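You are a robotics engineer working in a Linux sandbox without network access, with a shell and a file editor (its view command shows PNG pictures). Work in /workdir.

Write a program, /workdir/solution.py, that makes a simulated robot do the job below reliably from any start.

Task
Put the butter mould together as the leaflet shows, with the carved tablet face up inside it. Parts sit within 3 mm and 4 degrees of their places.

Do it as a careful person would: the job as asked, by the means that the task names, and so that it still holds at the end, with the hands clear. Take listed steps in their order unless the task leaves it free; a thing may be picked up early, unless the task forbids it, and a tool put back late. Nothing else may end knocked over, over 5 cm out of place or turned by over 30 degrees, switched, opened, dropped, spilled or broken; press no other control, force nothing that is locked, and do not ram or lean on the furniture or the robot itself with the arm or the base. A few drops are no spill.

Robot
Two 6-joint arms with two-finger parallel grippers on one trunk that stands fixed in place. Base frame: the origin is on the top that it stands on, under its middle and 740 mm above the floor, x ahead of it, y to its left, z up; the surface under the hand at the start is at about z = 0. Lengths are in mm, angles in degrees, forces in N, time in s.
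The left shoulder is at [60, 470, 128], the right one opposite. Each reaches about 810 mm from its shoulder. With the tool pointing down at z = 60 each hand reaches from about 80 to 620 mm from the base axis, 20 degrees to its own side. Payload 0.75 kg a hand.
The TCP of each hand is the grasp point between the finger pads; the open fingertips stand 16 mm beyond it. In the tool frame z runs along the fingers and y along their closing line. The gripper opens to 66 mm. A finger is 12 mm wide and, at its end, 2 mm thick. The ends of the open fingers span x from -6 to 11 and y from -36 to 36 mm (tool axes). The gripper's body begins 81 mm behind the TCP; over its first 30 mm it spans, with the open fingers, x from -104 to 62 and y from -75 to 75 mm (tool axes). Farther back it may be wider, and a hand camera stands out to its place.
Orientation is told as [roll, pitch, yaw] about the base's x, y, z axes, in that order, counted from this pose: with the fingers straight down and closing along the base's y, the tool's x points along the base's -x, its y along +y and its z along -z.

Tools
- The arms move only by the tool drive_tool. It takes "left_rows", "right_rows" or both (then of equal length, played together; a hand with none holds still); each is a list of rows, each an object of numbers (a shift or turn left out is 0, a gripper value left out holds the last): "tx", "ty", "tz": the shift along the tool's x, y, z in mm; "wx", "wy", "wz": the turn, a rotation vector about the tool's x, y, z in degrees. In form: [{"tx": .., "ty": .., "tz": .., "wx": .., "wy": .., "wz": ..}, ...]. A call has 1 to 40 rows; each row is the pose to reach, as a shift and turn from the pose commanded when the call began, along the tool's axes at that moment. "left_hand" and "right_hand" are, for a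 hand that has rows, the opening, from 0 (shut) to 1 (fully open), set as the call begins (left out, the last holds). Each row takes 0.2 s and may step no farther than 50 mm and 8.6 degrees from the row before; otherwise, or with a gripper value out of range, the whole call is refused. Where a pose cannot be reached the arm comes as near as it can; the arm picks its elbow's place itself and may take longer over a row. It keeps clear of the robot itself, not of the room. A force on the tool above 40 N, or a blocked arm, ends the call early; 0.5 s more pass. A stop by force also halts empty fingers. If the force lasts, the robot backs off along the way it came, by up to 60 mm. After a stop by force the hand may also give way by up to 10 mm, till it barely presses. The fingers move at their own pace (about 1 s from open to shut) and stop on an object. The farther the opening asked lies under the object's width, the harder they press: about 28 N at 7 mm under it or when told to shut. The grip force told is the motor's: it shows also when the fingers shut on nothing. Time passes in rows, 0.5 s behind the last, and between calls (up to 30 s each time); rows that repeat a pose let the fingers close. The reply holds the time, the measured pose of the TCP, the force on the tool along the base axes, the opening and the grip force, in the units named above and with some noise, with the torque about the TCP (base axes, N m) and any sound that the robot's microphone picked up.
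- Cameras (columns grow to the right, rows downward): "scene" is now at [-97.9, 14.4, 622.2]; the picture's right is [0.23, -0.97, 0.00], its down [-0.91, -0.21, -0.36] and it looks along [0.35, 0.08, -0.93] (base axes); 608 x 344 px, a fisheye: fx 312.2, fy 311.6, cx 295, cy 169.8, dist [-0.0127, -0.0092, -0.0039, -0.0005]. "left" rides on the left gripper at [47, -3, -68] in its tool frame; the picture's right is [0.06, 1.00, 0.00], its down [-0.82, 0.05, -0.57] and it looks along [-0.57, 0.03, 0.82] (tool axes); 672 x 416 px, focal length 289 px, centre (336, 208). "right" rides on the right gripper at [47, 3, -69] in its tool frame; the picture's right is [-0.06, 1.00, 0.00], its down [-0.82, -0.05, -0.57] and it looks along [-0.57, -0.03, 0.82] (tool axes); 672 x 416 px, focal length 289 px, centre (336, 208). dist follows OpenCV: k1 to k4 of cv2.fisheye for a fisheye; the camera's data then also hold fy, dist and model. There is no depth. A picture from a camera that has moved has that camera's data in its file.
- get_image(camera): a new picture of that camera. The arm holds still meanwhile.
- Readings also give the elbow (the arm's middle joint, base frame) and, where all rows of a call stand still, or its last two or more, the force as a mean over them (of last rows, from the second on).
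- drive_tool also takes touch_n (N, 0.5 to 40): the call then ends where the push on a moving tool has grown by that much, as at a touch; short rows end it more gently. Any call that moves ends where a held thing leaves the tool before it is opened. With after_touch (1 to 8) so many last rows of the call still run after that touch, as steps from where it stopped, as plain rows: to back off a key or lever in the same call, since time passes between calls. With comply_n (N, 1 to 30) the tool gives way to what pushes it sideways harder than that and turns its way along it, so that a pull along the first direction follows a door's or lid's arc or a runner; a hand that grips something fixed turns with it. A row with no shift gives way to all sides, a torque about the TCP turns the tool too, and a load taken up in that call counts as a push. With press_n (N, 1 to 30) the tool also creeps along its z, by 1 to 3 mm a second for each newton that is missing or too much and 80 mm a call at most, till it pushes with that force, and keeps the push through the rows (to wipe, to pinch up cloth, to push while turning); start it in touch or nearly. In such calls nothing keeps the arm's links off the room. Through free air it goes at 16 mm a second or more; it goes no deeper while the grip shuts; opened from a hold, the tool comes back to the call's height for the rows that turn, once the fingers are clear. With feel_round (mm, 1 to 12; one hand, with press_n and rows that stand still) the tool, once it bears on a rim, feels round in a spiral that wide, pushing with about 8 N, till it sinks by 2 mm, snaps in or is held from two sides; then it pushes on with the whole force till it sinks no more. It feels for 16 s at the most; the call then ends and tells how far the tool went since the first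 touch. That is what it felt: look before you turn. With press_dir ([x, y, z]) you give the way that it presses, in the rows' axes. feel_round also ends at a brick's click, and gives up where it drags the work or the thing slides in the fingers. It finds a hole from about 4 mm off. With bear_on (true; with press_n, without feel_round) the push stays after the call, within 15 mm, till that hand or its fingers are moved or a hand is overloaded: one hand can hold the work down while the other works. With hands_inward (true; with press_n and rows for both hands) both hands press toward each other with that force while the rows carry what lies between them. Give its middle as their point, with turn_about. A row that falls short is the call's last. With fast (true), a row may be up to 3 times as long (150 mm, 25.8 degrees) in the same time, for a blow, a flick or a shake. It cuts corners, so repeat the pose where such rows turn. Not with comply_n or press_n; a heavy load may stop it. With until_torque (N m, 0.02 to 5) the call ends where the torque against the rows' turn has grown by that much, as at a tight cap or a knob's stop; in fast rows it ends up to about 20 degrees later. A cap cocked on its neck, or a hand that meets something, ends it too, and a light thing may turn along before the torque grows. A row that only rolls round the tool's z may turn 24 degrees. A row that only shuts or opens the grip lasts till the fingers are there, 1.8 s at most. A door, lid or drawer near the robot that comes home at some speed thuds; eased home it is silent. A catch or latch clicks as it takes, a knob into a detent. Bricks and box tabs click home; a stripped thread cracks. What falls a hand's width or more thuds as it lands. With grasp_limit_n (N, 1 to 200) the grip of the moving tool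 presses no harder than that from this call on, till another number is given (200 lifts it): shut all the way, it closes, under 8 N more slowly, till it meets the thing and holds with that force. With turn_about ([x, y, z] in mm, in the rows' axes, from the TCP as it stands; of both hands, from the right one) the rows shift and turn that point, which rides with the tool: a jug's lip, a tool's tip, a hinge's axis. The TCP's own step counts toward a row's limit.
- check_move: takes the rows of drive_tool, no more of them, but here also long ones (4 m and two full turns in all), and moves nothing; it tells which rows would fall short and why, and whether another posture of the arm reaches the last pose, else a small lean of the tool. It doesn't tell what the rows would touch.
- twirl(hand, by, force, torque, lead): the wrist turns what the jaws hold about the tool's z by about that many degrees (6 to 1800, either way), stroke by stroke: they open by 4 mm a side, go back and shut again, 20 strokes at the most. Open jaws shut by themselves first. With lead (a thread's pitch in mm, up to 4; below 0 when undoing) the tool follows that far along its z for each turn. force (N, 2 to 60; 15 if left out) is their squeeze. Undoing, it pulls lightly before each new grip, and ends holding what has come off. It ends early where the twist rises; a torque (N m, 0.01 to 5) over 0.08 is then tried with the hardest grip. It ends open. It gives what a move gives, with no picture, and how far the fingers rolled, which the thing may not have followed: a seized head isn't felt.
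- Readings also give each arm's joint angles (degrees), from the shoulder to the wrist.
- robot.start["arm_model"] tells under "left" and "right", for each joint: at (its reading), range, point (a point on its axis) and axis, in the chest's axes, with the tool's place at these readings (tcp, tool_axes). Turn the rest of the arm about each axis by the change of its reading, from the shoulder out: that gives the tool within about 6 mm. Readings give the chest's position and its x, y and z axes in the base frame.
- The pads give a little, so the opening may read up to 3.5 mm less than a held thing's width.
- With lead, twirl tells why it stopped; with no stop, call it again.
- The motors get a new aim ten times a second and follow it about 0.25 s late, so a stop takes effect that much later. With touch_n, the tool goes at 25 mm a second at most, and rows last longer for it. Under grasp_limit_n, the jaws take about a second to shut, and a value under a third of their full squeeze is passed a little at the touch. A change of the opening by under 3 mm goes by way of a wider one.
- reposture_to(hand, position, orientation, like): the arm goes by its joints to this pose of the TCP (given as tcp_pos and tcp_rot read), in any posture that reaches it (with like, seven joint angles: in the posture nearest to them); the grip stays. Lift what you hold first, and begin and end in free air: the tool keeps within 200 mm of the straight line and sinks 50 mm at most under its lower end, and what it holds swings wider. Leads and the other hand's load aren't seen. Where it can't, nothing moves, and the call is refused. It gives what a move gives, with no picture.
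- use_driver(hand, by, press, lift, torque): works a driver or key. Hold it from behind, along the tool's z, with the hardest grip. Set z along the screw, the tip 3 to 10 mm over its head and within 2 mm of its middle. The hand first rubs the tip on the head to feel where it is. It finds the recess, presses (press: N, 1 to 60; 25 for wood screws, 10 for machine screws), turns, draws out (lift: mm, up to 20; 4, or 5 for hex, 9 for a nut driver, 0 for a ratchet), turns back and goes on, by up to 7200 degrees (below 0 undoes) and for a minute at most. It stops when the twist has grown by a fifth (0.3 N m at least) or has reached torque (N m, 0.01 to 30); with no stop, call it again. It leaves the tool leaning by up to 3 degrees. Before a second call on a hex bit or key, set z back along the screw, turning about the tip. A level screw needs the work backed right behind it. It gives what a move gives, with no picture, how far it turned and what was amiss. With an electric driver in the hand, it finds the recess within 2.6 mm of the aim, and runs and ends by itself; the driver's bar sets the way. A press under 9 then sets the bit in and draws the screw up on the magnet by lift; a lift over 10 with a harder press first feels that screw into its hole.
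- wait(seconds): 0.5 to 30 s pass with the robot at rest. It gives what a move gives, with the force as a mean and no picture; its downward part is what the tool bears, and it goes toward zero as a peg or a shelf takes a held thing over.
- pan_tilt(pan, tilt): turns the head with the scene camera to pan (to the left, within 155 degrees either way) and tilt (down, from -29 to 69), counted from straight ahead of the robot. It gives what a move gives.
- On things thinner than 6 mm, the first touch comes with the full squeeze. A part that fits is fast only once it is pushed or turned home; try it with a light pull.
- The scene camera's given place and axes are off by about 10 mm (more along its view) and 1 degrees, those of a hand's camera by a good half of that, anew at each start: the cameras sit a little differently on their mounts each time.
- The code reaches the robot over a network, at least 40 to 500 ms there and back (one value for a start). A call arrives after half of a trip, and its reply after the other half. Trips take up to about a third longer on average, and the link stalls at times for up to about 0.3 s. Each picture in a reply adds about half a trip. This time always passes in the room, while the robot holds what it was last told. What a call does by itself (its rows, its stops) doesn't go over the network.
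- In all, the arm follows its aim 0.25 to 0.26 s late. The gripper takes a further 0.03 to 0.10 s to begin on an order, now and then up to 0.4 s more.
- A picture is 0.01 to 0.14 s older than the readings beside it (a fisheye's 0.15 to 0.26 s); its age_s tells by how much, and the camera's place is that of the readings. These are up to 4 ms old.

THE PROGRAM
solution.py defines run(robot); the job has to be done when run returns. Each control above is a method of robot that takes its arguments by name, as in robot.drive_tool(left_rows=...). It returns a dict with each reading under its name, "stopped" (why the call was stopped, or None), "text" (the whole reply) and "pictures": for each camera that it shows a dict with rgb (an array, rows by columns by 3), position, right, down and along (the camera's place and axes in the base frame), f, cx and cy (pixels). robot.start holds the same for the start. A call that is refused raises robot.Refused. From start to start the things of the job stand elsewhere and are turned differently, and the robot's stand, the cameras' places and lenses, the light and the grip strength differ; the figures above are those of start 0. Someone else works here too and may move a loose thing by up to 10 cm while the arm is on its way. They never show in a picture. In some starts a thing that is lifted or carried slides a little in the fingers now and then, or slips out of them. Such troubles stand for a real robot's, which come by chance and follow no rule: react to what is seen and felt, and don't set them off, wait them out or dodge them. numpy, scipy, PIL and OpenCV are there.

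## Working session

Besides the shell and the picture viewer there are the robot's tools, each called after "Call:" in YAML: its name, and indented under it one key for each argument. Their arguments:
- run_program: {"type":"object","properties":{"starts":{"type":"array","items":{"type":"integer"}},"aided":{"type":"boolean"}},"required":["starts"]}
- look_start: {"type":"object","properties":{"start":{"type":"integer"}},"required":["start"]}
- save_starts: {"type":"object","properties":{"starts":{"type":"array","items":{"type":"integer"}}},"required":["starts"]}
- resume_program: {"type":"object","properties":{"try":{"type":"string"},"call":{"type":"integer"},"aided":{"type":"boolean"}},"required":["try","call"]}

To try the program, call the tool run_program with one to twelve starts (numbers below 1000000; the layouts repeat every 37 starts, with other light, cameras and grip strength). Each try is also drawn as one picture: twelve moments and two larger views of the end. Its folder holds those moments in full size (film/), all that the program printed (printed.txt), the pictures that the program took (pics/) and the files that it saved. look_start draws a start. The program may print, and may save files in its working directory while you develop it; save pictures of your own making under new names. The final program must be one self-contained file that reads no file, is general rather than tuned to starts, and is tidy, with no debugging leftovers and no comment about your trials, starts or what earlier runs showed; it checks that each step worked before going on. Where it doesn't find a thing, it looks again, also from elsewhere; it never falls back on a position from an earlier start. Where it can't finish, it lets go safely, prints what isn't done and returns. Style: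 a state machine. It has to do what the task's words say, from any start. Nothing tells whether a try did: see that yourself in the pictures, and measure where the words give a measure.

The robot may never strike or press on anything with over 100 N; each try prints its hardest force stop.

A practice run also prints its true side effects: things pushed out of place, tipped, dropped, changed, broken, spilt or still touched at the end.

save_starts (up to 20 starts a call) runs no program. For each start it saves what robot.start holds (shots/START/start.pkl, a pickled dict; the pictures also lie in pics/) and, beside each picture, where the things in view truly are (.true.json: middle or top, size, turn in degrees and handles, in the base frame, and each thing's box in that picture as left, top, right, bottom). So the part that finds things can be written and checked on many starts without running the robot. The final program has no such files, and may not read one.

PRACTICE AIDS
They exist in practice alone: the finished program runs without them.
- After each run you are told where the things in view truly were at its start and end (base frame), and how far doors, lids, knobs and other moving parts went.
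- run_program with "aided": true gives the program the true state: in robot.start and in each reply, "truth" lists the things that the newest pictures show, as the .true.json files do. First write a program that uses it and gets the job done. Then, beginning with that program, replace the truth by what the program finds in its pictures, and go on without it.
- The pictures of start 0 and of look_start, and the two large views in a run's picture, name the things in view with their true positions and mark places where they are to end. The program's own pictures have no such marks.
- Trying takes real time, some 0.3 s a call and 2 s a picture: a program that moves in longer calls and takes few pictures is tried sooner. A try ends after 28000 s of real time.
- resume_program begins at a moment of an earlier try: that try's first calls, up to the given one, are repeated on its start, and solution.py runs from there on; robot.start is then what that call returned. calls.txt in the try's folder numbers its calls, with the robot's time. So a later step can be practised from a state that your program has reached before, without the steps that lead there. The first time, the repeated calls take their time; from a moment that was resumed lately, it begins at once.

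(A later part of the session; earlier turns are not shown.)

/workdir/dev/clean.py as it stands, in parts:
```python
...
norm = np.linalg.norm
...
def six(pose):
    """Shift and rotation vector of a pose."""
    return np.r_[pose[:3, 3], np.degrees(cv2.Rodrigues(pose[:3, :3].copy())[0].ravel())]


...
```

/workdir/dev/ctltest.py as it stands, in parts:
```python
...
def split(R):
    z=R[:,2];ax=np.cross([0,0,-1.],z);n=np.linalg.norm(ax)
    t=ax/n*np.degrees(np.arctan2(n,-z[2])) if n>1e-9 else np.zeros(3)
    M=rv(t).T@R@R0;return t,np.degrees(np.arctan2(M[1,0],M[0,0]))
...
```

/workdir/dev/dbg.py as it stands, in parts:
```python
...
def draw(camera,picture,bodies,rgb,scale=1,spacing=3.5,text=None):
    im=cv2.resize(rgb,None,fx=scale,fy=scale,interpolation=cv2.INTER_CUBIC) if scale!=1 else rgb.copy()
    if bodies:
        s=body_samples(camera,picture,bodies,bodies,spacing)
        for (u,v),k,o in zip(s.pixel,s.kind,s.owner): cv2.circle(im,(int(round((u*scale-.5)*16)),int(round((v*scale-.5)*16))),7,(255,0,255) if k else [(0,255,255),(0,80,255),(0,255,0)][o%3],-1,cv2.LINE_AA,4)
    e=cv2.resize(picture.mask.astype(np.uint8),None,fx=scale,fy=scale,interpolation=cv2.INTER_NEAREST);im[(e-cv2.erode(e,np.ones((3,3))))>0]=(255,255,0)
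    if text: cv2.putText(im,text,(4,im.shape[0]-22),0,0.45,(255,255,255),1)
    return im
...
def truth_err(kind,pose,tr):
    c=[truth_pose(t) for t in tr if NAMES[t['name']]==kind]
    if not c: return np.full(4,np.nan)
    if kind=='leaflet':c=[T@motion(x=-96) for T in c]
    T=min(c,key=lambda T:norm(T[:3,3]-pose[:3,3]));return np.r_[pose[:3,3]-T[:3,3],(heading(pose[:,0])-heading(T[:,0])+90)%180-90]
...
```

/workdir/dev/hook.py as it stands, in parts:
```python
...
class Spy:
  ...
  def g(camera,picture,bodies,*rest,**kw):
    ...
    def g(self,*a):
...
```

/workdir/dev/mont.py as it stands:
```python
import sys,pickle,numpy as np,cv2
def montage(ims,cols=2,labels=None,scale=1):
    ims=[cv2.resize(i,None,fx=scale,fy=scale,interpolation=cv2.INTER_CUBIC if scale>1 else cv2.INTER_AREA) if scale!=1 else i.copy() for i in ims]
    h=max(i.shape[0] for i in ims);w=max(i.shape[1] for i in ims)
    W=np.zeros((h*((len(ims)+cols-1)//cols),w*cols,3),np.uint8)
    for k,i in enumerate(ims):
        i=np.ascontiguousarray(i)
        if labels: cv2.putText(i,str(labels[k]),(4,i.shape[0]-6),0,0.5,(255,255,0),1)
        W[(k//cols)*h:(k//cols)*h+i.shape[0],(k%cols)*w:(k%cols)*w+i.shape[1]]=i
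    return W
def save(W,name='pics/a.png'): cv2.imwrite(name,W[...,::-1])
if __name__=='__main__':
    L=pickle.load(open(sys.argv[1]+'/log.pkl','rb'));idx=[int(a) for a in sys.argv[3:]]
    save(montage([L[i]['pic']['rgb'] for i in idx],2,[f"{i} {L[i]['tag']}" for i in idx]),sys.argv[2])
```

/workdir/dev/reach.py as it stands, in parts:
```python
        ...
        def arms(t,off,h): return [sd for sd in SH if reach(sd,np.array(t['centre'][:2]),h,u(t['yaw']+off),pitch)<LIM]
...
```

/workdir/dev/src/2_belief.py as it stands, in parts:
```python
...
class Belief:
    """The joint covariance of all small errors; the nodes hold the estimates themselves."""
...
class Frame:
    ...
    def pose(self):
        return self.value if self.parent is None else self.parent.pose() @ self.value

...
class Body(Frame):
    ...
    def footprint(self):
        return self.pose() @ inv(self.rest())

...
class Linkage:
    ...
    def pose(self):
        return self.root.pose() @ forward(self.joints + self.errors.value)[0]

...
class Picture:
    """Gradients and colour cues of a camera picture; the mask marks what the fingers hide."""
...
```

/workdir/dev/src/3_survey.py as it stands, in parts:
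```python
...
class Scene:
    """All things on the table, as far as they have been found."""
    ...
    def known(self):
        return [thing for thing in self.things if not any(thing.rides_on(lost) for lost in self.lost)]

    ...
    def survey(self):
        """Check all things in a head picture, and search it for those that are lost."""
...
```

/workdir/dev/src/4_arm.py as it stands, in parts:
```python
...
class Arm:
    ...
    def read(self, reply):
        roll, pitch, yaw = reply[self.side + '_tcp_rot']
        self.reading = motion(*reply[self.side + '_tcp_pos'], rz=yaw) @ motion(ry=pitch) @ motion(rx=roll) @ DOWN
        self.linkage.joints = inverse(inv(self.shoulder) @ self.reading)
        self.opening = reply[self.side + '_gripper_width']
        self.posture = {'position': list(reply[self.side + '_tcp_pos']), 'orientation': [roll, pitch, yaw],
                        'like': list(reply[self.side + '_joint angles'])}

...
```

```bash
cd /workdir; sed -n 301,600p dev/src/6_job.py; cat dev/env.py dev/dry.py dev/build.sh
```

```text
               for out, lift, roll in ((5, grip.depth + 6, 10), (5, 2, 10), (-3, 2, 10), (-5, 2, 0), (-5.5, 0, 0))]
        arm.settle(way[0], 2.)
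        arm.follow(arm.line([arm.chart(pose) for pose in way], 1., 1.))

    def grasp(self):
        _, arm, part, grasp, parent, _ = self.plan
        grip = grip_of(part)
        self.hover(arm, part, grasp, grip, part.rest()[2, :3])
        if part.face:
            self.straddle()
        else:
            arm.settle(part.pose() @ grasp)
        if (arm.pose() - part.pose() @ grasp)[2, 3] > 3:
            raise Trouble('the fingers did not get round the %s' % part.kind)
        stuck = part.parent is parent is not None and self.deep() and self.pushed[part] < 2
        arm.take(part, grasp, grip.width)
        self.entries = 0
        if stuck:
            self.pushed[part] += 1
            return State.SEAT
        arm.rise(8 if part.kind == 'base' else 25)
        return State.OFFER if part.face else State.CARRY

    def offer(self):
        """Hold a board that lay flat up aslant."""
        _, arm, part, _, _, seat = self.plan
        part.swivel(2, 1)
        arm.look(part)
        arm.travel(seat @ inv(part.value))
        part.swivel(1, .5)
        arm.look(part)
        return State.TAKE_OVER

    def take_over(self):
        """Take the offered board by its top edge with the other hand, to stand it on the table."""
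        _, giver, part, _, _, _ = self.plan
        arm, grip = giver.partner, GRIPS[part.kind]
        grasp = take_over_grasp(arm, part, part.pose(), giver.pose())
        if grasp is None:
            raise Trouble('the other hand cannot take the %s' % part.kind)
        try:
            arm.travel(part.pose() @ motion(z=90) @ grasp @ motion(x=20), opening=grip.opening)
            arm.look(part)
            self.hover(arm, part, grasp, grip, (0, 0, 1))
            arm.settle(part.pose() @ grasp)
            arm.take(part, grasp, grip.width)
        except Trouble:
            arm.set_fingers(grip.opening)
            arm.withdraw(60)
            arm.park()
            raise
        opening, giver.held, part.face = grip_of(part).opening, None, 0
        giver.set_fingers(opening)
        giver.withdraw(60)
        giver.park()
        part.swivel(2, 1)
        arm.look(part)
        self.plan = self.plan_table([arm], [part])
        return State.CARRY

    def target(self, level=0):
        """Where the part has to go, in the light of how the sides stand at a level over their feet."""
        _, _, part, _, parent, seat = self.plan
        if parent is None:
            return seat
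        sides = [side for side in self.placed if side.kind == 'side']
        if part.kind == 'side' or len(sides) < 2:
            return parent.pose() @ seat
        right, left = sorted((apply(side.value, [seat[0, 3] * np.sign(side.value[0, 0]), 0, level]) for side in sides),
                             key=lambda mark: mark[1])
        between = planar(*(left + right)[:2] / 2, heading(left - right) - 90)
        return parent.pose() @ between @ motion(x=-seat[0, 3]) @ seat

    def tool_for(self, height):
        return raised(self.target(), height) @ inv(self.plan.part.value)

    def tool_leaning(self, corner, place):
        return self.target(SIDE_HEIGHT) @ leaning(self.plan.part.kind, corner, *place) @ inv(self.plan.part.value)

    def miss(self):
        """How the part stands from its target, in the target's axes."""
        return six(inv(self.target()) @ self.plan.part.pose())

    def heights(self):
        return corner_heights(self.plan.part.kind, motion(*self.miss()))

    def deep(self):
        """Whether the part is so far inside its seat that it may be let go, and shouldn't be pulled out."""
        return self.heights().max() < .6 * ENTRIES[self.plan.part.kind].rim and norm(self.miss()[:2]) < 8

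    def carry(self):
        _, arm, part, _, parent, seat = self.plan
        part.swivel(2, .5)
        if parent is None:
            height, margin = (8, 14) if part.kind == 'base' else (ABOVE, CLEARANCE)
            arm.travel(self.tool_for(height), margin)
            arm.look(part)
            return State.SET_DOWN
        entry = ENTRIES[part.kind]
        for view in self.views_past(arm, parent) if part.kind == 'rammer' else [self.tool_for(entry.top + 32)]:
            arm.travel(arm.within_reach(view))
            arm.look(part, parent)

        def awkwardness(corner):
            unseen = apply(part.value, np.multiply(entry.corner, [*corner, 1]))[0] < 0
            return unseen + strain(arm.stretch(self.tool_leaning(corner, entry.approach[0])))

        corners = sorted(leading_corners(seat), key=awkwardness)
        corners = [corner for corner in corners if awkwardness(corner) < awkwardness(corners[0]) + 10]
        self.corner = corners[self.entries % len(corners)]
        return State.AIM

    def views_past(self, arm, base):
        """Poses to the left and right of the mould from which it shows best past the held part."""
        views = []
        for sign in BOTH:
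            poses = [raised(self.tool_for(0) @ motion(x, sign * y), 60) for x in (-15, 15, 45) for y in (70, 100, 130)]
            room = arm.clearance(poses, arm.opening)
            poses = [pose for pose, gap in zip(poses, room) if gap > 15 and arm.reaches(pose)]
            views += sorted(poses, key=lambda pose: arm.would_see(pose, base))[-1:]
        return sorted(views, key=lambda pose: distance(arm.pose(), pose))

    def set_down(self):
        self.push_home(4)
        if self.miss()[2] > 6:
            raise Trouble('the %s does not come down on the table' % self.plan.part.kind)
        return State.RELEASE

    def aim(self):
        """Hold the part leaning over its seat, corrected by pictures."""
        _, arm, part, _, parent, _ = self.plan
        corner, place = self.corner, ENTRIES[part.kind].approach[0]
        if norm(self.miss()[:2]) > 10:
            above = arm.within_reach(raised(self.tool_leaning(corner, place), 15))
            if norm(self.miss()[:2]) > 50:
                arm.travel(above, margin=12)
            else:
                arm.slide(above, 10)
        for last in (False, False, False, True):
            arm.settle(self.tool_leaning(corner, place), 2.)
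            part.swivel(.3, .1)
            arm.look(part, parent)
            miss = six(inv(self.tool_leaning(corner, place) @ part.value) @ part.pose())
            if last or norm(miss[:2]) < 1.2 and norm(miss[3:]) < 1 and miss[2] > -3:
                break
            arm.rise(6)
        return State.ENTER

    def enter(self):
        """Bring the leading corner into the opening, slide it to the walls and level the part."""
        _, arm, part, _, _, _ = self.plan
        entry, corner = ENTRIES[part.kind], self.corner
        self.entries += 1
        way = [arm.chart(self.tool_leaning(corner, place)) for place in entry.approach[1:] + entry.sweep]
        down = len(entry.approach) - 1
        arm.follow(arm.line([arm.chart(arm.pose())] + way[:down], 1.5, 1))
        if entry.sweep:
            sweep = arm.line(way[down - 1:], .7, 1.2)
            arm.press(sweep[:1] * 6 + sweep + sweep[-1:] * 4, 2.2)
        self.look_in_touch()
        return State.SEAT

    def seat(self):
        """Push the part home. One that is still on the rim gets a light wiggle only."""
        kind = self.plan.part.kind
        entry = ENTRIES[kind]
        for again in range(3):
            if self.heights().max() < entry.rim - 2:
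                self.push_home(3.5 + again, np.multiply(entry.wiggle, again > 0))
            elif again == 0 and any(entry.wiggle):
                self.push_home(2.2, entry.wiggle)
            else:
                break
            self.look_in_touch()
            if sits(kind, motion(*self.miss()), 1.4):
                return State.RELEASE
        return State.RELEASE if self.deep() else State.LIFT_OUT

    def push_home(self, push, wiggle=(0, 0)):
        """Hold the part square over its place and push it down till it sinks no more."""
        _, arm, part, _, parent, seat = self.plan
        outward = 0 if parent is None else -inward(seat) * ENTRIES[part.kind].outward
        shifts = np.array([(-1, 0), (1, 0), (0, 0), (0, -1), (0, 1), (0, 0)]) * wiggle
        for _ in range(5):
            height = self.miss()[2]
            way = [arm.chart(self.target() @ motion(x, y + outward, height) @ inv(part.value)) for x, y in shifts]
            poses = arm.line([arm.chart(arm.pose())] + way, 1, 1)
            arm.press(poses + poses[-1:] * int(np.clip(height / 2.5, 4, 20)), push)
            shifts = shifts[-1:]
            if height - self.miss()[2] < 1.5 or self.miss()[2] < 0:
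                break

    def lean_of(self, part):
        """How far a part that is in place can lean: only a side does, and little under a clamp."""
        if part.kind != 'side':
            return 0
        return 2.5 if any(other.kind == 'clamp' for other in self.placed) else 8

    def look_in_touch(self):
        """Look at a part that touches the mould, and so may have turned in the fingers and moved it."""
        _, arm, part, _, parent, _ = self.plan
        part.swivel(3, .4)
        parent.loosen((1.5, 1.5, 0, 0, 0, .7))
        for other in self.placed:
            other.loosen((.3, .3, .1, .3 + self.lean_of(other) / 3.5, .1, .2))
        arm.look(part, parent)
        if self.heights().min() < -3:
            # Nothing sinks below its seat, so the fit is wrong; the highest corner is all that counts.
            level = raised(self.target(), max(0, self.heights().max()))
            part.attach(arm.tool, inv(arm.pose()) @ level, (2, 1, 2, 1, 3, 1))

    def straighten(self):
        """Parts that are in place rest on their seats once nothing touches them, but may stay leaning."""
        for part, seat in self.placed.items():
            limits = np.array([1, 1, 0, self.lean_of(part), 0, 1])
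            rest = np.clip(six(inv(seat) @ part.value), -limits, limits)
            part.attach(part.parent, seat @ motion(*rest), (.5, .5, .2, .5 + limits[3] / 8, .1, .3))

    def lift_out(self):
        """Take the part off the rim for another try; after several, set it down to grasp it anew."""
        _, arm, part, _, parent, _ = self.plan
        arm.rise(max(8, ENTRIES[part.kind].top + 12 - self.heights().min()), 3.)
        parent.loosen((1.5, 1.5, 0, 0, 0, .7))
        self.straighten()
        if self.entries >= ENTRY_TRIES:
            self.plan = self.plan_table([arm], [part])
        return State.CARRY

    def release(self):
        _, arm, part, _, parent, seat = self.plan
        pose = part.pose()
        arm.held = None
        if parent is None:
            part.attach(None, planar(*pose[:2, 3], heading(pose[:, 0])), (2, 2, .2, .1, .1, 1.5))
            self.tries['base'] += part.kind == 'base'
            self.handed_over.add(part)
        else:
            half = six(inv(parent.pose() @ seat) @ pose) / 2
            part.attach(parent, seat @ motion(*half), np.hypot(half, (1, 1, 1.5, 1.5, 1, .6)))
            parent.loosen((1, 1, 0, 0, 0, .5))
            self.straighten()
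        arm.set_fingers(GRIPS[part.kind].opening)
        arm.rise(GRIPS[part.kind].depth + 25)
        return State.CHECK

    def check(self):
        """See that the part stays where it was put, and that those it doesn't lock still sit right."""
        _, _, part, _, parent, seat = self.plan
        if parent is None:
            self.view(lambda: True)
            return State.SURVEY
        seats = {**self.placed, part: seat}
        loose = [other for other in seats if other.kind == part.kind or (other.kind, part.kind) == ('side', 'end')]

        def amiss():
            return [other for other in loose if not sits(other.kind, inv(seats[other]) @ other.value)]

        self.view(lambda: not amiss())
        wrong = amiss()
        self.placed = {other: place for other, place in seats.items() if other not in wrong}
        self.straighten()
        if wrong:
            raise Trouble('the %s does not sit right' % wrong[0].kind)
        return State.SURVEY


def run(robot):
    Job(robot).run()
import glob as _g
for _f in sorted(_g.glob('/workdir/dev/src/[1-9]_*.py')): exec(open(_f).read())
exec(open('/workdir/dev/dbg.py').read())
def gam(rgb,g=.6): return (255*(rgb/255.)**g).astype(np.uint8)
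def loadpic(run,n):
    d=glob.glob(f'/workdir/runs/{run}')[0]
    cam,bodies,needed,kw,m=pload(f'{d}/ov/{n:03d}.pkl');rgb=cv2.imread(f'{d}/ov/{n:03d}.png')[...,::-1].copy()
    mask=np.unpackbits(m)[:rgb.shape[0]*rgb.shape[1]].reshape(rgb.shape[:2])>0
    return cam,bodies,needed,kw,Picture(rgb,mask),rgb
# kinematic dry run of the state machine: python3 dev/dry.py FROM TO [moves]
exec(open('/workdir/dev/env.py').read())
cv2.setNumThreads(1)
import traceback
np.set_printoptions(precision=0)
class R:
    class Refused(Exception):pass
LOG=[];J=[None]
def play(self,commands,opening=None,push=None):
    j=J[0]
    if opening is not None: self.opening=max(opening,GRIPS[j.plan.part.kind].width-1) if opening==0 else opening
    for q in commands:
        if ((q<JOINT_RANGE[0]-4)|(q>JOINT_RANGE[1]+4)).any(): LOG.append(f'JOINT {j.state} {q}');break
    self.linkage.joints=self.aim
    if push is not None and self.held is not None:
        h=j.miss()[2]
        if j.state!='enter': self.linkage.joints=self.joints_for(raised(self.pose(),-h))
    self.command=self.reading=self.shoulder@forward(self.linkage.joints)[0]
Arm.play=play;Arm.anchor=lambda s:None
_follow=Arm.follow
def follow(self,poses,**kw):
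    j=J[0]
    ob=j.scene.obstacles(without=j.plan and j.plan.part)
    g=gaps(poses,hand_boxes(self.opening),ob).min()
    if g<-1:LOG.append(f'TOUCH {j.state} {j.plan.part.kind} {g:.0f}')
    if j.state in('enter','seat') and max(self.stretch(p) for p in poses)>LONGEST_REACH-.01:LOG.append(f'FAR {j.state} {j.plan.part.kind}')
    _follow(self,poses,**kw)
Arm.follow=lambda s,poses,shake=False,opening=None,push=None:follow(s,poses,shake=shake,opening=opening,push=push)
def look(self,*needed):
    for t in needed:
        n=self.would_see(self.pose(),t)
        if n<25: raise Missing(f'the {t.kind} shows only {n}')
        if n<45:LOG.append(f'few {J[0].state} {t.kind} {n}')
        t.grooves=1
Arm.look=look;Scene.survey=lambda s:None
def one(seed,moves):
    rng=np.random.default_rng(seed)
    j=J[0]=pload(sorted(glob.glob('/workdir/runs/020_start27/st/*_choose.pkl'),key=lambda p:int(p.split('/')[-1].split('_')[0]))[0],R())
    LOG.clear()
    for a in j.arms:a.picture=Picture(np.zeros((416,672,3),np.uint8));a.aim=a.linkage.joints
    tr=json.load(open(f'/workdir/shots/{seed%37}/pics/000_scene.true.json'))['things'];used=set()
    for t in tr:
        k=NAMES[t['name']];T=truth_pose(t);T[2,3]=0
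        if k=='leaflet':
            T=T if T[0,0]>0 else T@HALF_TURN;j.scene.leaflet.value=T@motion(x=-96)
        elif k not in('side','end'):
            b=[b for b in j.scene.all(k) if b not in used][0];used.add(b);b.value=T
    assert len(used)==7
    for k,(kind,seats) in RACKS.items():
        for b,s in zip(j.scene.all(kind),seats):b.value=s@(HALF_TURN if rng.random()<.5 else np.eye(4))
    when=set(rng.integers(0,9,moves).tolist());state=State.CHOOSE;costs=[];n=0
    while state is not State.DONE:
        j.state=state.name.lower()
        if state is State.INSPECT:
            n+=1
            if n-1 in when:
                b=j.plan.part
                while b.parent is not None:b=b.parent
                for _ in range(100):
                    a=rng.uniform(0,360);T=motion(*rng.uniform(40,100)*np.array([np.cos(a),np.sin(a)]))@b.value@motion(rz=rng.uniform(-20,20))
                    if gaps([T],b.shape.hulls,j.scene.obstacles(beside=[b]))[0]>8 and T[0,3]>-40:
                        b.value=T;LOG.append(f'moved {b.kind}');state=State.CHOOSE;break
                if state is State.CHOOSE:continue
        if state is State.GRASP:costs.append(f"{j.plan.part.kind[0]}{'T'*(j.plan.parent is None)}{j.plan.cost:.0f}")
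        try: state=getattr(j,j.state)()
        except Trouble as t: LOG.append(f'TROUBLE {j.state} {t}');state=j.recover(state,t)
        if state is State.FINISH:break
    print(seed,'OK' if not j.left_to_do() else 'FAIL',' '.join(costs),'|','; '.join(f'{k}'+(f' x{v}' if v>1 else '') for k,v in Counter(LOG).items())[:400],flush=True)
if __name__=='__main__':
  for s in range(int(sys.argv[1]),int(sys.argv[2])):
    try:one(s,int(sys.argv[3]) if len(sys.argv)>3 else 0)
    except Exception:print(s,traceback.format_exc()[-700:])
#!/bin/bash
cd /workdir; cat dev/src/[1-9]_*.py > dev/clean.py
if [ "$1" = clean ]; then cp dev/clean.py solution.py; else cat dev/clean.py dev/hook.py $1 > solution.py; fi
python3 -m py_compile solution.py && wc -l solution.py
```

```bash
cd /workdir; ls runs | tail -40 | tr '\n' ' '; echo; ls runs/026_start93 runs/026_start93/pics | head -30 | tr '\n' ' '; cat dev/dbg.py; ls dev | tr '\n' ' '
```

```text
020_start27 021_start27 022_start28 022_start29 022_start30 022_start31 022_start32 022_start33 022_start34 022_start35 022_start36 022_start46 022_start48 022_start64 023_start30 024_start30 025_start74 025_start75 025_start76 025_start77 025_start78 025_start79 025_start80 025_start81 025_start82 025_start83 025_start84 025_start85 026_start86 026_start87 026_start88 026_start89 026_start90 026_start91 026_start92 026_start93 026_start94 026_start95 026_start96 026_start97 
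runs/026_start93: calls.txt dev.txt film film.png ov pics printed.txt rec.pkl solution.py st  runs/026_start93/pics: 000_left.json 000_left.png 000_right.json 000_right.png 000_scene.json 000_scene.png 002_scene.json 002_scene.png 005_scene.json 005_scene.png 010_left.json 010_left.png 013_left.json 013_left.png 018_right.json 018_right.png 021_right.json import sys,pickle,json,time,glob
sys.path.insert(0,'/workdir/dev')
from mont import montage,save
np.set_printoptions(linewidth=200,suppress=True,precision=2)
def draw(camera,picture,bodies,rgb,scale=1,spacing=3.5,text=None):
    im=cv2.resize(rgb,None,fx=scale,fy=scale,interpolation=cv2.INTER_CUBIC) if scale!=1 else rgb.copy()
    if bodies:
        s=body_samples(camera,picture,bodies,bodies,spacing)
        for (u,v),k,o in zip(s.pixel,s.kind,s.owner): cv2.circle(im,(int(round((u*scale-.5)*16)),int(round((v*scale-.5)*16))),7,(255,0,255) if k else [(0,255,255),(0,80,255),(0,255,0)][o%3],-1,cv2.LINE_AA,4)
    e=cv2.resize(picture.mask.astype(np.uint8),None,fx=scale,fy=scale,interpolation=cv2.INTER_NEAREST);im[(e-cv2.erode(e,np.ones((3,3))))>0]=(255,255,0)
    if text: cv2.putText(im,text,(4,im.shape[0]-22),0,0.45,(255,255,255),1)
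    return im
NAMES={'butter mould base':'base','carved tablet':'tablet','grooved side':'side','end board':'end','wooden clamp':'clamp','butter rammer':'rammer','side holder':'side holder','end holder':'end holder','leaflet':'leaflet'}
def truth_pose(t): return motion(t['centre'][0],t['centre'][1],t['foot_top_z'][0],rz=t['yaw']+(90 if t['name'] in('wooden clamp','leaflet') else 0))
def truth_err(kind,pose,tr):
    c=[truth_pose(t) for t in tr if NAMES[t['name']]==kind]
    if not c: return np.full(4,np.nan)
    if kind=='leaflet':c=[T@motion(x=-96) for T in c]
    T=min(c,key=lambda T:norm(T[:3,3]-pose[:3,3]));return np.r_[pose[:3,3]-T[:3,3],(heading(pose[:,0])-heading(T[:,0])+90)%180-90]
import io
def pdump(obj,path):
    G=globals()
    class P(pickle.Pickler):
        def persistent_id(s,o):
            if isinstance(o,type) and G.get(o.__name__) is o and o.__module__==G['Belief'].__module__: return 'c:'+o.__name__
            if isinstance(o,G['Shape']): return 's:'+[k for k,v in G['SHAPES'].items() if v is o][0]
            if type(o).__name__=='Spy': return 'robot'
            if type(o).__name__=='Picture': return 'none'
    with open(path,'wb') as f:P(f).dump(obj)
def pload(path,robot=None):
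    G=globals()
    class U(pickle.Unpickler):
        def persistent_load(s,i): return robot if i=='robot' else None if i=='none' else G[i[2:]] if i[0]=='c' else G['SHAPES'][i[2:]]
    return U(open(path,'rb')).load()
__pycache__ ba.py ba005left.pkl ba005right.pkl build.sh clean.py ctltest.py dbg.py dry.py ed.py ends.py env.py ev.py fing.pkl fing.py geo.py hook.py kin.py lg.sh lib0.py mont.py ov.py reach.py res005.pkl solution_025.py src src_013 src_017 src_018 src_019 src_020 src_022 src_025 sum.py t.py t2.py t_survey.py x1.py x2.py x3.py x4.py xr.py 
```

```bash
cd /workdir; cat dev/t_survey.py; ls runs/026_start93/pics/*scene.png | head -5;  ls shots | tr '\n' ' '; cat runs/026_start93/pics/002_scene.json; echo; head -c 700 shots/3/pics/000_scene.true.json
```

```text
for f in('1_geometry','2_belief','3_survey'):exec(open(f'/workdir/dev/src/{f}.py').read())
exec(open('/workdir/dev/dbg.py').read())
cv2.setNumThreads(1)
ims=[]
for st in map(int,sys.argv[1:]):
    S=pickle.load(open(f'shots/{st}/start.pkl','rb'));pic=S['pictures']['scene'];tr=json.load(open(f'shots/{st}/pics/000_scene.true.json'))['things']
    t0=time.time();B=Belief();cam=Camera(B,None,camera_pose(pic),(6,6,10,.7,.7,.7),pic);P=Picture(pic['rgb']);V=Survey(cam,P);bodies=[];o=''
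    sc,L=V.find_leaflet();V.strike_out(L@motion(ry=20),[[[0,-212,0],[10,212,283]]]);o+=f'leaf {sc:.2f} {truth_err("leaflet",L,tr).round()}'
    scs=[]
    for kind in('base','side holder','end holder','rammer','tablet','clamp','clamp'):
        bx=outline_boxes(kind);sc,T=V.find(bx,SHAPES[kind].dark);V.strike_out(T,bx);b=Body(B,kind,None,T,(2,2,.2,.1,.1,2));bodies.append(b);scs.append(sc)
        if kind in RACKS: bodies+=[Body(B,RACKS[kind][0],b,s,(1,1,.2,1,.1,.5)) for s in RACKS[kind][1]]
    t1=time.time();si=observe(cam,P,bodies,spacing=2);t2=time.time()
    top=[b for b in bodies if b.parent is None]
    print(st,f'{t1-t0:.1f} {t2-t1:.1f}',o,np.array(scs),np.array([si[b].share for b in top]),np.array([norm(truth_err(b.kind,b.pose(),tr)[:2]) for b in top]).round(),np.array([truth_err(b.kind,b.pose(),tr)[3] for b in top]).round())
    ims.append(draw(cam,P,bodies,pic['rgb'],2,2))
save(montage(ims[:2],1))
runs/026_start93/pics/000_scene.png
runs/026_start93/pics/002_scene.png
runs/026_start93/pics/005_scene.png
runs/026_start93/pics/022_scene.png
runs/026_start93/pics/026_scene.png
0 1 10 11 12 13 14 15 16 17 18 19 2 20 21 22 23 24 25 26 27 28 29 3 30 31 32 33 34 35 36 4 5 6 7 8 9 93 94 {"position": [-89.9, -0.0, 634.8], "right": [-0.0008, -1.0, 0.0], "down": [-0.8903, 0.0007, -0.4553], "along": [0.4553, -0.0003, -0.8903], "f": 312.2, "cx": 295.0, "cy": 169.8, "fy": 311.6, "dist": [-0.0127, -0.0092, -0.0039, -0.0005], "model": "fisheye", "age_s": 0.224}
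{"time_s": 0.0, "things": [{"name": "butter mould base", "centre": [136.0, -249.0, 14.0], "size": [216.0, 124.0, 27.0], "yaw": 88.0, "tilt": 0, "foot_top_z": [0.0, 27.0], "box": [291, 210, 404, 295]}, {"name": "carved tablet", "centre": [139.0, 35.0, 9.0], "size": [96.0, 50.0, 18.0], "yaw": 135.0, "tilt": 0, "foot_top_z": [0.0, 18.0], "box": [200, 273, 247, 325]}, {"name": "grooved side", "centre": [174.0, 230.0, 38.0], "size": [184.0, 14.0, 64.0], "yaw": -74.0, "tilt": 0, "foot_top_z": [6.0, 70.0], "box": [85, 266, 181, 345]}, {"name": "end board", "centre": [340.0, 238.0, 34.0], "size": [61.0, 10.0, 56.0], "yaw": -55.0, "tilt": 0, "foot_top_z": [6.0, 62.0], "box": [106, 227, 136, 259]}, {"
```

```bash
cd /workdir; cat > dev/t_survey.py <<'E'
# replays the first head pictures of runs through Scene.survey
exec(open('/workdir/dev/env.py').read())
cv2.setNumThreads(1)
class Fake:
    def __init__(s,d): s.files=sorted(glob.glob(d+'/pics/*_scene.png'))[1:]
    def pan_tilt(s,**k): pass
    def get_image(s,camera):
        f=s.files.pop(0);p=json.load(open(f[:-4]+'.json'));p['rgb']=s.rgb=cv2.imread(f)[...,::-1].copy();return {'pictures':{'scene':p}}
def one(d):
    st=int(d.split('start')[1]);tr=json.load(open(f'/workdir/shots/{st%37}/pics/000_scene.true.json'))['things']
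    R=Fake(d);B=Belief();S=Scene(R,B);o=''
    for k in range(2):
        t=time.process_time();S.survey()
        top=[b for b in S.things if b.parent is None and b not in S.lost]
        e=np.array([truth_err(b.kind,b.pose(),tr) for b in top])
        o+=f" | {time.process_time()-t:.0f}s lost {[getattr(b,'kind','leaf') for b in S.lost]} worst {np.nanmax(norm(e[:,:2],axis=1)):.0f} mm {np.nanmax(abs(e[:,3])):.0f} deg"+' FLAT'*any(b.face for b in top)
    print(d[-11:],o,flush=True);return S,R
if __name__=='__main__':
    for pat in sys.argv[1:]:
        for d in sorted(glob.glob('/workdir/runs/'+pat)): one(d)
E
export OMP_NUM_THREADS=1; (python3 dev/t_survey.py '026_*' > /tmp/a.txt 2>&1 &  python3 dev/t_survey.py '025_*' > /tmp/b.txt 2>&1; wait); cat /tmp/a.txt /tmp/b.txt | tail -40
```

```text
026_start86  | 7s lost [] worst 8 mm 1 deg | 1s lost [] worst 8 mm 1 deg
026_start87  | 5s lost [] worst 5 mm 2 deg | 1s lost [] worst 7 mm 2 deg
026_start88  | 6s lost [] worst 12 mm 1 deg | 0s lost [] worst 13 mm 1 deg
026_start89  | 5s lost [] worst 9 mm 1 deg | 1s lost [] worst 9 mm 1 deg
026_start90  | 5s lost [] worst 17 mm 1 deg | 1s lost [] worst 18 mm 1 deg
026_start91  | 8s lost [] worst 11 mm 1 deg | 1s lost [] worst 13 mm 1 deg
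026_start92  | 5s lost [] worst 7 mm 1 deg | 1s lost [] worst 7 mm 1 deg
026_start93  | 8s lost [] worst 9 mm 1 deg | 1s lost [] worst 9 mm 1 deg
026_start94  | 6s lost [] worst 8 mm 1 deg | 1s lost [] worst 9 mm 1 deg
026_start95  | 6s lost [] worst 10 mm 1 deg | 1s lost [] worst 11 mm 1 deg
026_start96  | 6s lost [] worst 15 mm 2 deg | 1s lost [] worst 16 mm 2 deg
026_start97  | 5s lost [] worst 18 mm 1 deg | 1s lost [] worst 18 mm 1 deg
025_start74  | 6s lost [] worst 8 mm 1 deg | 1s lost [] worst 7 mm 1 deg
025_start75  | 6s lost [] worst 7 mm 1 deg | 1s lost [] worst 7 mm 1 deg
025_start76  | 6s lost [] worst 20 mm 1 deg | 1s lost [] worst 20 mm 1 deg
025_start77  | 6s lost [] worst 5 mm 1 deg | 1s lost [] worst 5 mm 1 deg
025_start78  | 6s lost [] worst 24 mm 2 deg | 1s lost [] worst 24 mm 2 deg
025_start79  | 6s lost [] worst 13 mm 1 deg | 1s lost [] worst 12 mm 1 deg
025_start80  | 6s lost [] worst 21 mm 2 deg | 1s lost [] worst 20 mm 1 deg
025_start81  | 6s lost [] worst 16 mm 2 deg | 1s lost [] worst 16 mm 2 deg
025_start82  | 5s lost [] worst 15 mm 1 deg | 1s lost [] worst 15 mm 1 deg
025_start83  | 6s lost [] worst 9 mm 2 deg | 0s lost [] worst 8 mm 2 deg
025_start84  | 5s lost [] worst 14 mm 2 deg | 1s lost [] worst 14 mm 2 deg
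025_start85  | 5s lost [] worst 18 mm 2 deg | 1s lost [] worst 19 mm 2 deg
```

```bash
cd /workdir; export OMP_NUM_THREADS=1; (python3 dev/t_survey.py '022_*' '020_*' '019_*' '018_*' > /tmp/a.txt 2>&1 &) 
cat >> dev/dbg.py <<'E'
_pload=pload
def pload(path,robot=None):
    j=_pload(path,robot)
    if hasattr(j,'scene'):
        for b in j.scene.things: b.__dict__.setdefault('face',0)
        j.scene.__dict__.setdefault('met',set(j.scene.things))
        j.arms[0].partner,j.arms[1].partner=j.arms[::-1]
    return j
E
cat > dev/t.py <<'E'
exec(open('/workdir/dev/env.py').read())
cv2.setNumThreads(1)
class Fake:
    def __init__(s,d,n): s.files=[f for f in sorted(glob.glob(d+'/pics/*_scene.png')) if int(f.split('/')[-1].split('_')[0])>n]
    def get_image(s,camera):
        f=s.files.pop(0);print(f[-14:]);s.rgb=cv2.imread(f)[...,::-1].copy();return {'pictures':{'scene':{'rgb':s.rgb}}}
ims=[]
_place=Scene.place
def place(self,camera,picture,thing,guesses):
    print('  guesses',thing.kind,[(round(float(g.score),2),g.parent and g.parent.kind,six(g.place)[[0,1,5]].round().tolist(),g.face) for g in guesses])
    return _place(self,camera,picture,thing,guesses)
Scene.place=place
_m=match
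def match(*a,**k):
    s=_m(*a,**k);print('     ',[(b.kind,v.count,round(v.share,2)) for b,v in s.items()] if len(s)<3 else '');return s
for d,n in(('026_start87',241),('026_start90',211)):
    R=Fake('/workdir/runs/'+d,n);j=pload(f'/workdir/runs/{d}/st/{n}_survey.pkl',R);S=j.scene
    L=list(S.lost);print([b.kind for b in L]);t=time.process_time();S.survey();print(time.process_time()-t,[b.kind for b in S.lost],[(six(b.footprint()).round(),b.face) for b in L])
    ims.append(draw(S.camera,Picture(R.rgb),S.known(),R.rgb,2,2))
save(montage(ims,1))
E
python3 dev/t.py
```

```text
['clamp']
/266_scene.png
      
  guesses clamp [(0.52, None, [409.0, -304.0, 105.0], 0), (0.38, None, [436.0, -323.0, 102.0], -1), (0.38, None, [436.0, -323.0, 102.0], 1), (0.38, None, [436.0, -323.0, -78.0], -1), (0.38, None, [436.0, -323.0, -78.0], 1), (0.0, 'base', [74.0, 0.0, 90.0], 0)]
      [('clamp', np.int64(81), np.float64(0.88))]
      [('clamp', np.int64(84), np.float64(0.39))]
      [('clamp', np.int64(88), np.float64(0.34))]
      [('clamp', np.int64(85), np.float64(0.35))]
      [('clamp', np.int64(81), np.float64(0.31))]
      [('clamp', np.int64(97), np.float64(0.18))]
      
1.696853055 [] [(array([ 414., -308.,   -0.,    0.,   -0.,  103.]), 0)]
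['end']
/230_scene.png
      
  guesses end [(0.0, 'base', [54.0, 0.0, 90.0], 0), (0.0, 'end holder', [-48.0, 0.0, 0.0], 0), (0.0, 'end holder', [48.0, 0.0, 0.0], 0)]
      [('end', np.int64(31), np.float64(0.48))]
      [('end', np.int64(50), np.float64(0.97))]
      [('end', np.int64(47), np.float64(0.12))]
      
0.9372920630000001 [] [(array([353., 127.,   6.,  -1.,  -0.,  97.]), 0)]
```

View /workdir/pics/a.png

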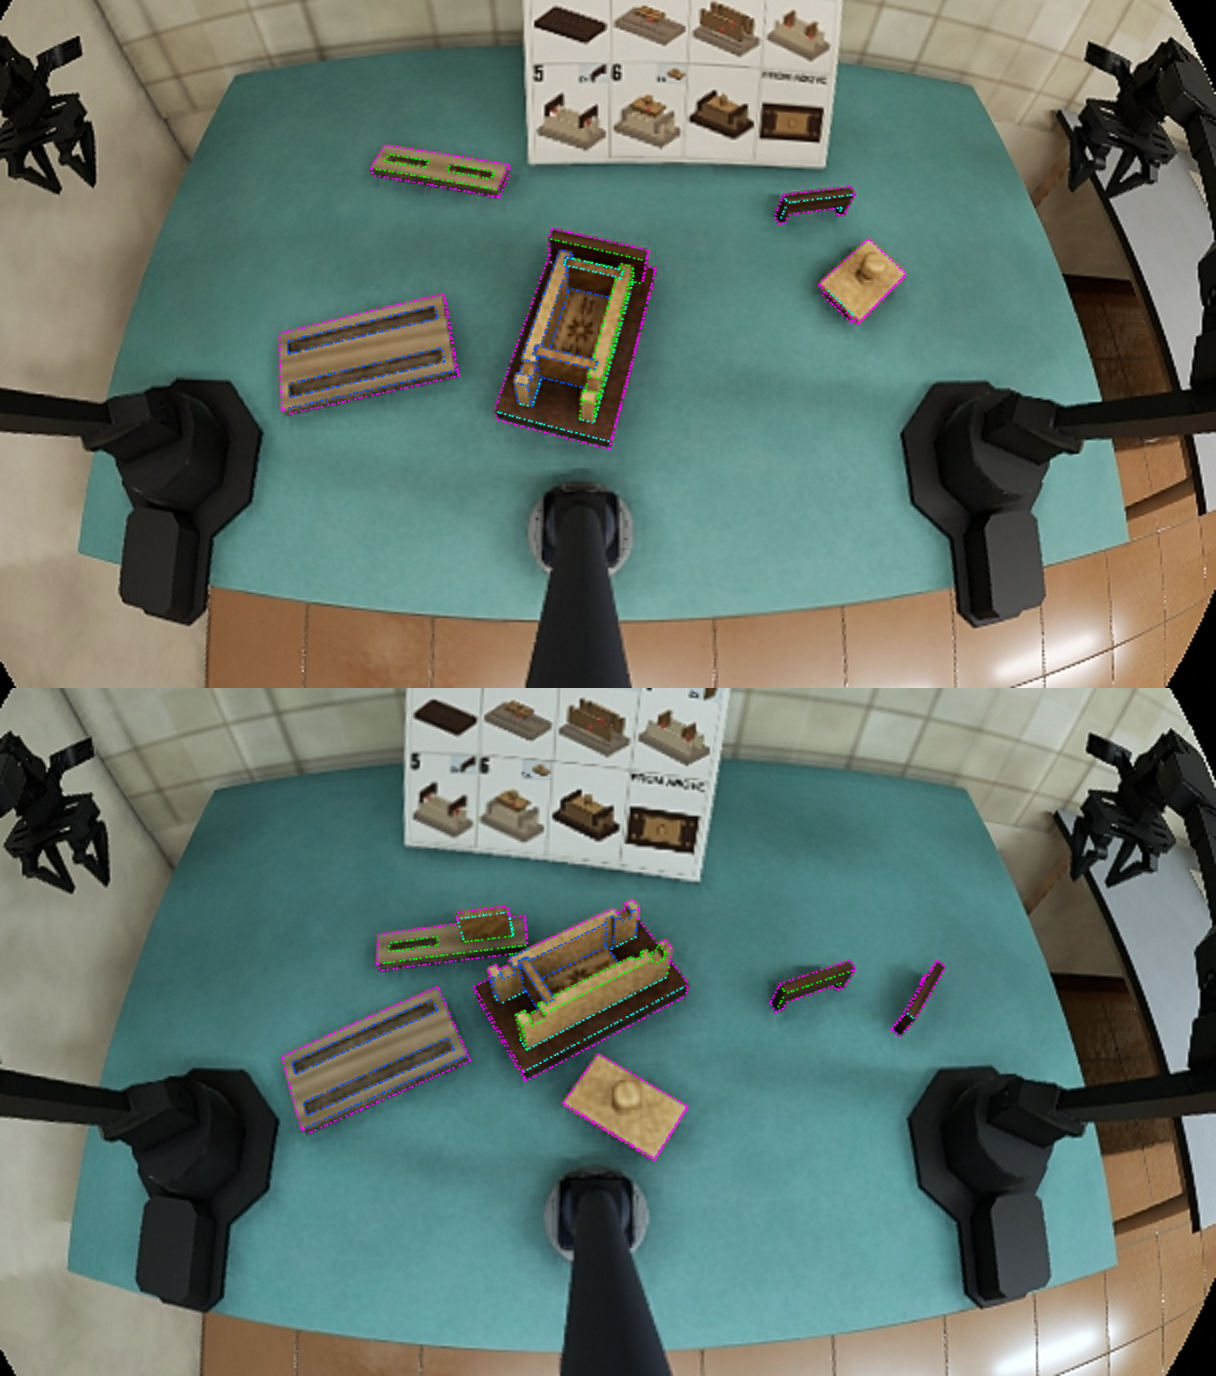

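```bash
cd /workdir; grep -n "call 1[6-9][0-9]\|call 2[0-3][0-9]" runs/026_start90/dev.txt | grep -v " pic " | cut -c1-150 | head -40; grep -n "plan" runs/026_start90/dev.txt | cut -c1-150
```

```text
142:[  325]   HEAD 45 call 161 (0.3s) base:233/0.94 sh:346/0.94 eh:139/0.91 ramm:127/0.98 tabl:36/0.73 clam:86/0.84 clam:76/0.97 side:157/0.76 side:13
143:[  325]   HEAD 46 call 161 (0.2s) base:233/0.94 sh:346/0.94 eh:139/0.91 ramm:127/0.98 tabl:36/0.73 clam:86/0.84 clam:76/0.97 side:158/0.76 side:13
144:[  325] CHOOSE call 161
146:[  325] INSPECT call 161 left end w 65.8
149:[  330] GRASP call 163 left end w 65.8
151:[  344] CARRY call 170 left end w 9.2
154:[  348] AIM call 172 left end w 9.1
164:[  362] ENTER call 180 left end w 9.1
169:[  377] SEAT call 185 left end w 9.1
175:[  385] RELEASE call 190 left end w 9.1
176:[  392] CHECK call 193 left end w 35.7
179:[  394] SURVEY call 195
180:[  399]   HEAD 56 call 197 (0.2s) base:231/0.92 sh:347/0.97 eh:166/0.94 ramm:127/0.98 tabl:24/0.62 clam:86/0.83 clam:76/0.97 side:151/0.78 side:13
181:[  399]   HEAD 57 call 197 (0.2s) base:232/0.91 sh:347/0.97 eh:166/0.94 ramm:127/0.98 tabl:24/0.62 clam:86/0.82 clam:76/0.97 side:151/0.78 side:13
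182:[  399] CHOOSE call 197
184:[  399] INSPECT call 197 left end w 65.9
187:[  405] GRASP call 199 left end w 65.9
189:[  425] CARRY call 207 left end w 8.7
191:[  429] RECOVER call 208 left end w 0.3 Slipped('the end slipped from the fingers')
192:[  429] RETREAT call 208 left end w 0.3
193:[  434] SURVEY call 211
194:[  438]   HEAD 60 call 213 (0.2s) base:232/0.91 sh:347/0.97 eh:192/0.98 ramm:127/0.98 tabl:24/0.65 clam:86/0.86 clam:76/0.97 side:150/0.80 side:13
195:[  438]   HEAD 61 call 213 (0.2s) base:232/0.91 sh:347/0.96 eh:192/0.98 ramm:127/0.98 tabl:24/0.72 clam:86/0.86 clam:76/0.97 side:150/0.79 side:13
196:[  445]   HEAD 62 call 216 (0.2s) base:232/0.93 sh:347/0.96 eh:192/0.99 ramm:127/0.98 tabl:24/0.48 clam:86/0.84 clam:76/0.99 side:150/0.79 side:13
197:[  445]   HEAD 63 call 216 (0.2s) base:232/0.93 sh:347/0.96 eh:192/0.99 ramm:127/0.98 tabl:24/0.48 clam:86/0.84 clam:76/0.99 side:150/0.79 side:13
198:[  453]   HEAD 64 call 219 (0.2s) base:232/0.94 sh:347/0.96 eh:192/0.99 ramm:127/0.98 tabl:24/0.69 clam:86/0.83 clam:76/0.97 side:150/0.78 side:13
199:[  453]   HEAD 65 call 219 (0.2s) base:232/0.94 sh:346/0.96 eh:192/0.99 ramm:127/0.98 tabl:24/0.72 clam:86/0.83 clam:76/0.97 side:149/0.79 side:13
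200:[  453] RECOVER call 219 left end w 35.8 Trouble('not found: end')
201:[  453] RETREAT call 219 left end w 35.8
202:[  458] SURVEY call 222
203:[  462]   HEAD 66 call 225 (0.2s) base:232/0.95 sh:346/0.97 eh:192/0.99 ramm:127/0.98 tabl:24/0.72 clam:86/0.84 clam:76/0.96 side:149/0.80 side:13
204:[  462]   HEAD 67 call 225 (0.2s) base:232/0.94 sh:346/0.97 eh:192/0.98 ramm:127/0.98 tabl:24/0.72 clam:86/0.84 clam:76/0.95 side:149/0.79 side:13
205:[  468]   HEAD 68 call 228 (0.2s) base:232/0.91 sh:346/0.95 eh:192/0.99 ramm:127/0.98 tabl:24/0.55 clam:86/0.84 clam:76/0.99 side:149/0.79 side:13
206:[  468]   HEAD 69 call 228 (0.2s) base:232/0.91 sh:346/0.96 eh:192/0.98 ramm:127/0.98 tabl:24/0.58 clam:86/0.84 clam:76/0.99 side:149/0.79 side:13
207:[  476]   HEAD 70 call 231 (0.2s) base:232/0.93 sh:346/0.96 eh:192/0.98 ramm:127/0.98 tabl:25/0.74 clam:86/0.84 clam:76/1.00 side:149/0.80 side:13
208:[  476]   HEAD 71 call 231 (0.3s) base:232/0.93 sh:346/0.96 eh:192/0.98 ramm:127/0.98 tabl:25/0.74 clam:86/0.84 clam:76/1.00 side:149/0.80 side:13
209:[  476] RECOVER call 231 left end w 35.8 Trouble('not found: end')
210:[  476] RETREAT call 231 left end w 35.8
211:[  481] SURVEY call 234
212:[  485]   HEAD 72 call 237 (0.2s) base:232/0.94 sh:346/0.95 eh:192/0.98 ramm:127/0.98 tabl:25/0.73 clam:86/0.84 clam:76/0.98 side:149/0.80 side:13
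8:[   21]   plan right base cost 0.6 grasp [ -1.   0.  37.  13.  -0. 180.] at [326. -40.   0.] seat [274.  12.   0.   0.   0. -60.]
11:[   31]   plan right base cost 0.6 grasp [ 3.  0. 37.  0.  0.  0.] at [327. -35.   0.] seat [274.  12.   0.   0.   0. -60.]
26:[   79]   plan right tablet cost 0.8 grasp [  9.  -0.  24.   0.  -0. 180.] at [ 173. -254.   -0.] seat [ 0.  0. 21.  0.  0.  0.]
29:[   88]   plan right tablet cost 0.7 grasp [  9.  -0.  24.   0.  -0. 180.] at [ 172. -253.   -0.] seat [ 0.  0. 21.  0.  0.  0.]
60:[  143]   plan left side cost 1.0 grasp [ 19.  -0.  52.   0.  -0. 180.] at [166. 241.   6.] seat [  0.  33.  19.   0.   0. 180.]
63:[  148]   plan left side cost 1.0 grasp [-19.   0.  52.   0.   0.   0.] at [164. 241.   6.] seat [  0. -33.  19.   0.   0.   0.]
97:[  213]   plan left side cost 8.7 grasp [-19.   0.  52.   0.   0.   0.] at [213. 265.   6.] seat [ 80. 100.   0.   0.   0. -90.]
100:[  230]   plan left side cost 1.1 grasp [-19.   0.  52.   0.   0.   0.] at [213. 265.   6.] seat [ 80. 100.   0.   0.   0. -90.]
114:[  262]   plan right side cost 6.5 grasp [  9.  -0.  52.   0.  -0. 180.] at [80. 99. -0.] seat [  0.  33.  19.   0.   0. 180.]
117:[  268]   plan right side cost 6.5 grasp [  9.  -0.  52.   0.  -0. 180.] at [80. 99. -0.] seat [  0.  33.  19.   0.   0. 180.]
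145:[  325]   plan left end cost 0.3 grasp [ 3.  0. 44.  0.  0.  0.] at [341. 221.   6.] seat [-54.   0.  27.   0.   0.  90.]
148:[  330]   plan left end cost 0.3 grasp [ 3.  0. 44.  0.  0.  0.] at [341. 222.   6.] seat [-54.   0.  27.   0.   0.  90.]
183:[  399]   plan left end cost 5.4 grasp [-4.  0. 44.  0.  0.  0.] at [353. 127.   6.] seat [100.  80.   0.   0.   0. -90.]
186:[  405]   plan left end cost 1.3 grasp [  5.  -0.  44.  13.  -0. 180.] at [353. 127.   6.] seat [100.  80.   0.   0.   0.  90.]
```

```bash
cd /workdir; grep "HEAD" runs/026_start87/dev.txt | awk '$6>241 || $5>241' | head -3 | cut -c1-60; python3 - <<'E'
s=open('dev/t.py').read()
s=s.replace("s.files=[f for f in sorted(glob.glob(d+'/pics/*_scene.png')) if int(f.split('/')[-1].split('_')[0])>n]","s.files=[f'{d}/ov/{int(m[1]):03d}.png' for m in re.finditer(r'HEAD (\\d+) call (\\d+)',open(d+'/dev.txt').read()) if int(m[2])>n]").replace("cv2.setNum","import re\ncv2.setNum",1)
open('dev/t.py','w').write(s)
E
OMP_NUM_THREADS=1 python3 dev/t.py; cat /tmp/a.txt | awk '{print}' | cut -c1-130
```

```text
[    4]   HEAD 1 call 5 (0.6s) base:401/0.97 sh:231/0.84 eh:
[   25]   HEAD 2 call 20 (0.3s) base:401/0.96 sh:232/0.86 eh
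[   25]   HEAD 3 call 20 (0.2s) base:401/0.96 sh:232/0.86 eh
['clamp']
t87/ov/071.png
      
  guesses clamp [(0.58, None, [450.0, -358.0, 134.0], 0), (0.46, None, [485.0, -384.0, 136.0], -1), (0.46, None, [485.0, -384.0, 136.0], 1), (0.46, None, [485.0, -384.0, -44.0], -1), (0.46, None, [485.0, -384.0, -44.0], 1), (0.0, 'base', [74.0, 0.0, 90.0], 0)]
      [('clamp', np.int64(69), np.float64(0.41))]
      [('clamp', np.int64(75), np.float64(0.6))]
      [('clamp', np.int64(77), np.float64(0.91))]
      [('clamp', np.int64(76), np.float64(0.91))]
      [('clamp', np.int64(76), np.float64(0.58))]
      [('clamp', np.int64(97), np.float64(0.15))]
      
1.933418552 [] [(array([ 473., -386.,   -0.,   -0.,    0.,  137.]), 1)]
['end']
t90/ov/060.png
      
  guesses end [(0.49, None, [91.0, 50.0, 96.0], 0), (0.82, None, [106.0, 46.0, 140.0], -1), (0.82, None, [106.0, 46.0, 140.0], 1), (0.82, None, [106.0, 46.0, -130.0], -1), (0.82, None, [106.0, 46.0, -130.0], 1), (0.0, 'base', [54.0, 0.0, 90.0], 0), (0.0, 'end holder', [-48.0, 0.0, 0.0], 0), (0.0, 'end holder', [48.0, 0.0, 0.0], 0)]
      [('end', np.int64(58), np.float64(0.41))]
      [('end', np.int64(84), np.float64(0.74))]
      [('end', np.int64(84), np.float64(0.74))]
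      [('end', np.int64(83), np.float64(0.98))]
      [('end', np.int64(83), np.float64(0.99))]
      [('end', np.int64(31), np.float64(0.45))]
      [('end', np.int64(50), np.float64(0.17))]
      [('end', np.int64(47), np.float64(0.12))]
      
1.6975624110000003 [] [(array([ 102.,   50.,   -0.,    0.,   -0., -130.]), 1)]
022_start28  | 6s lost [] worst 11 mm 1 deg | 1s lost [] worst 12 mm 1 deg
022_start29  | 5s lost [] worst 8 mm 1 deg | 1s lost [] worst 10 mm 1 deg
022_start30  | 6s lost [] worst 12 mm 2 deg | 0s lost [] worst 13 mm 2 deg
022_start31  | 5s lost [] worst 12 mm 2 deg | 0s lost [] worst 11 mm 2 deg
022_start32  | 5s lost [] worst 10 mm 1 deg | 1s lost [] worst 9 mm 1 deg
```

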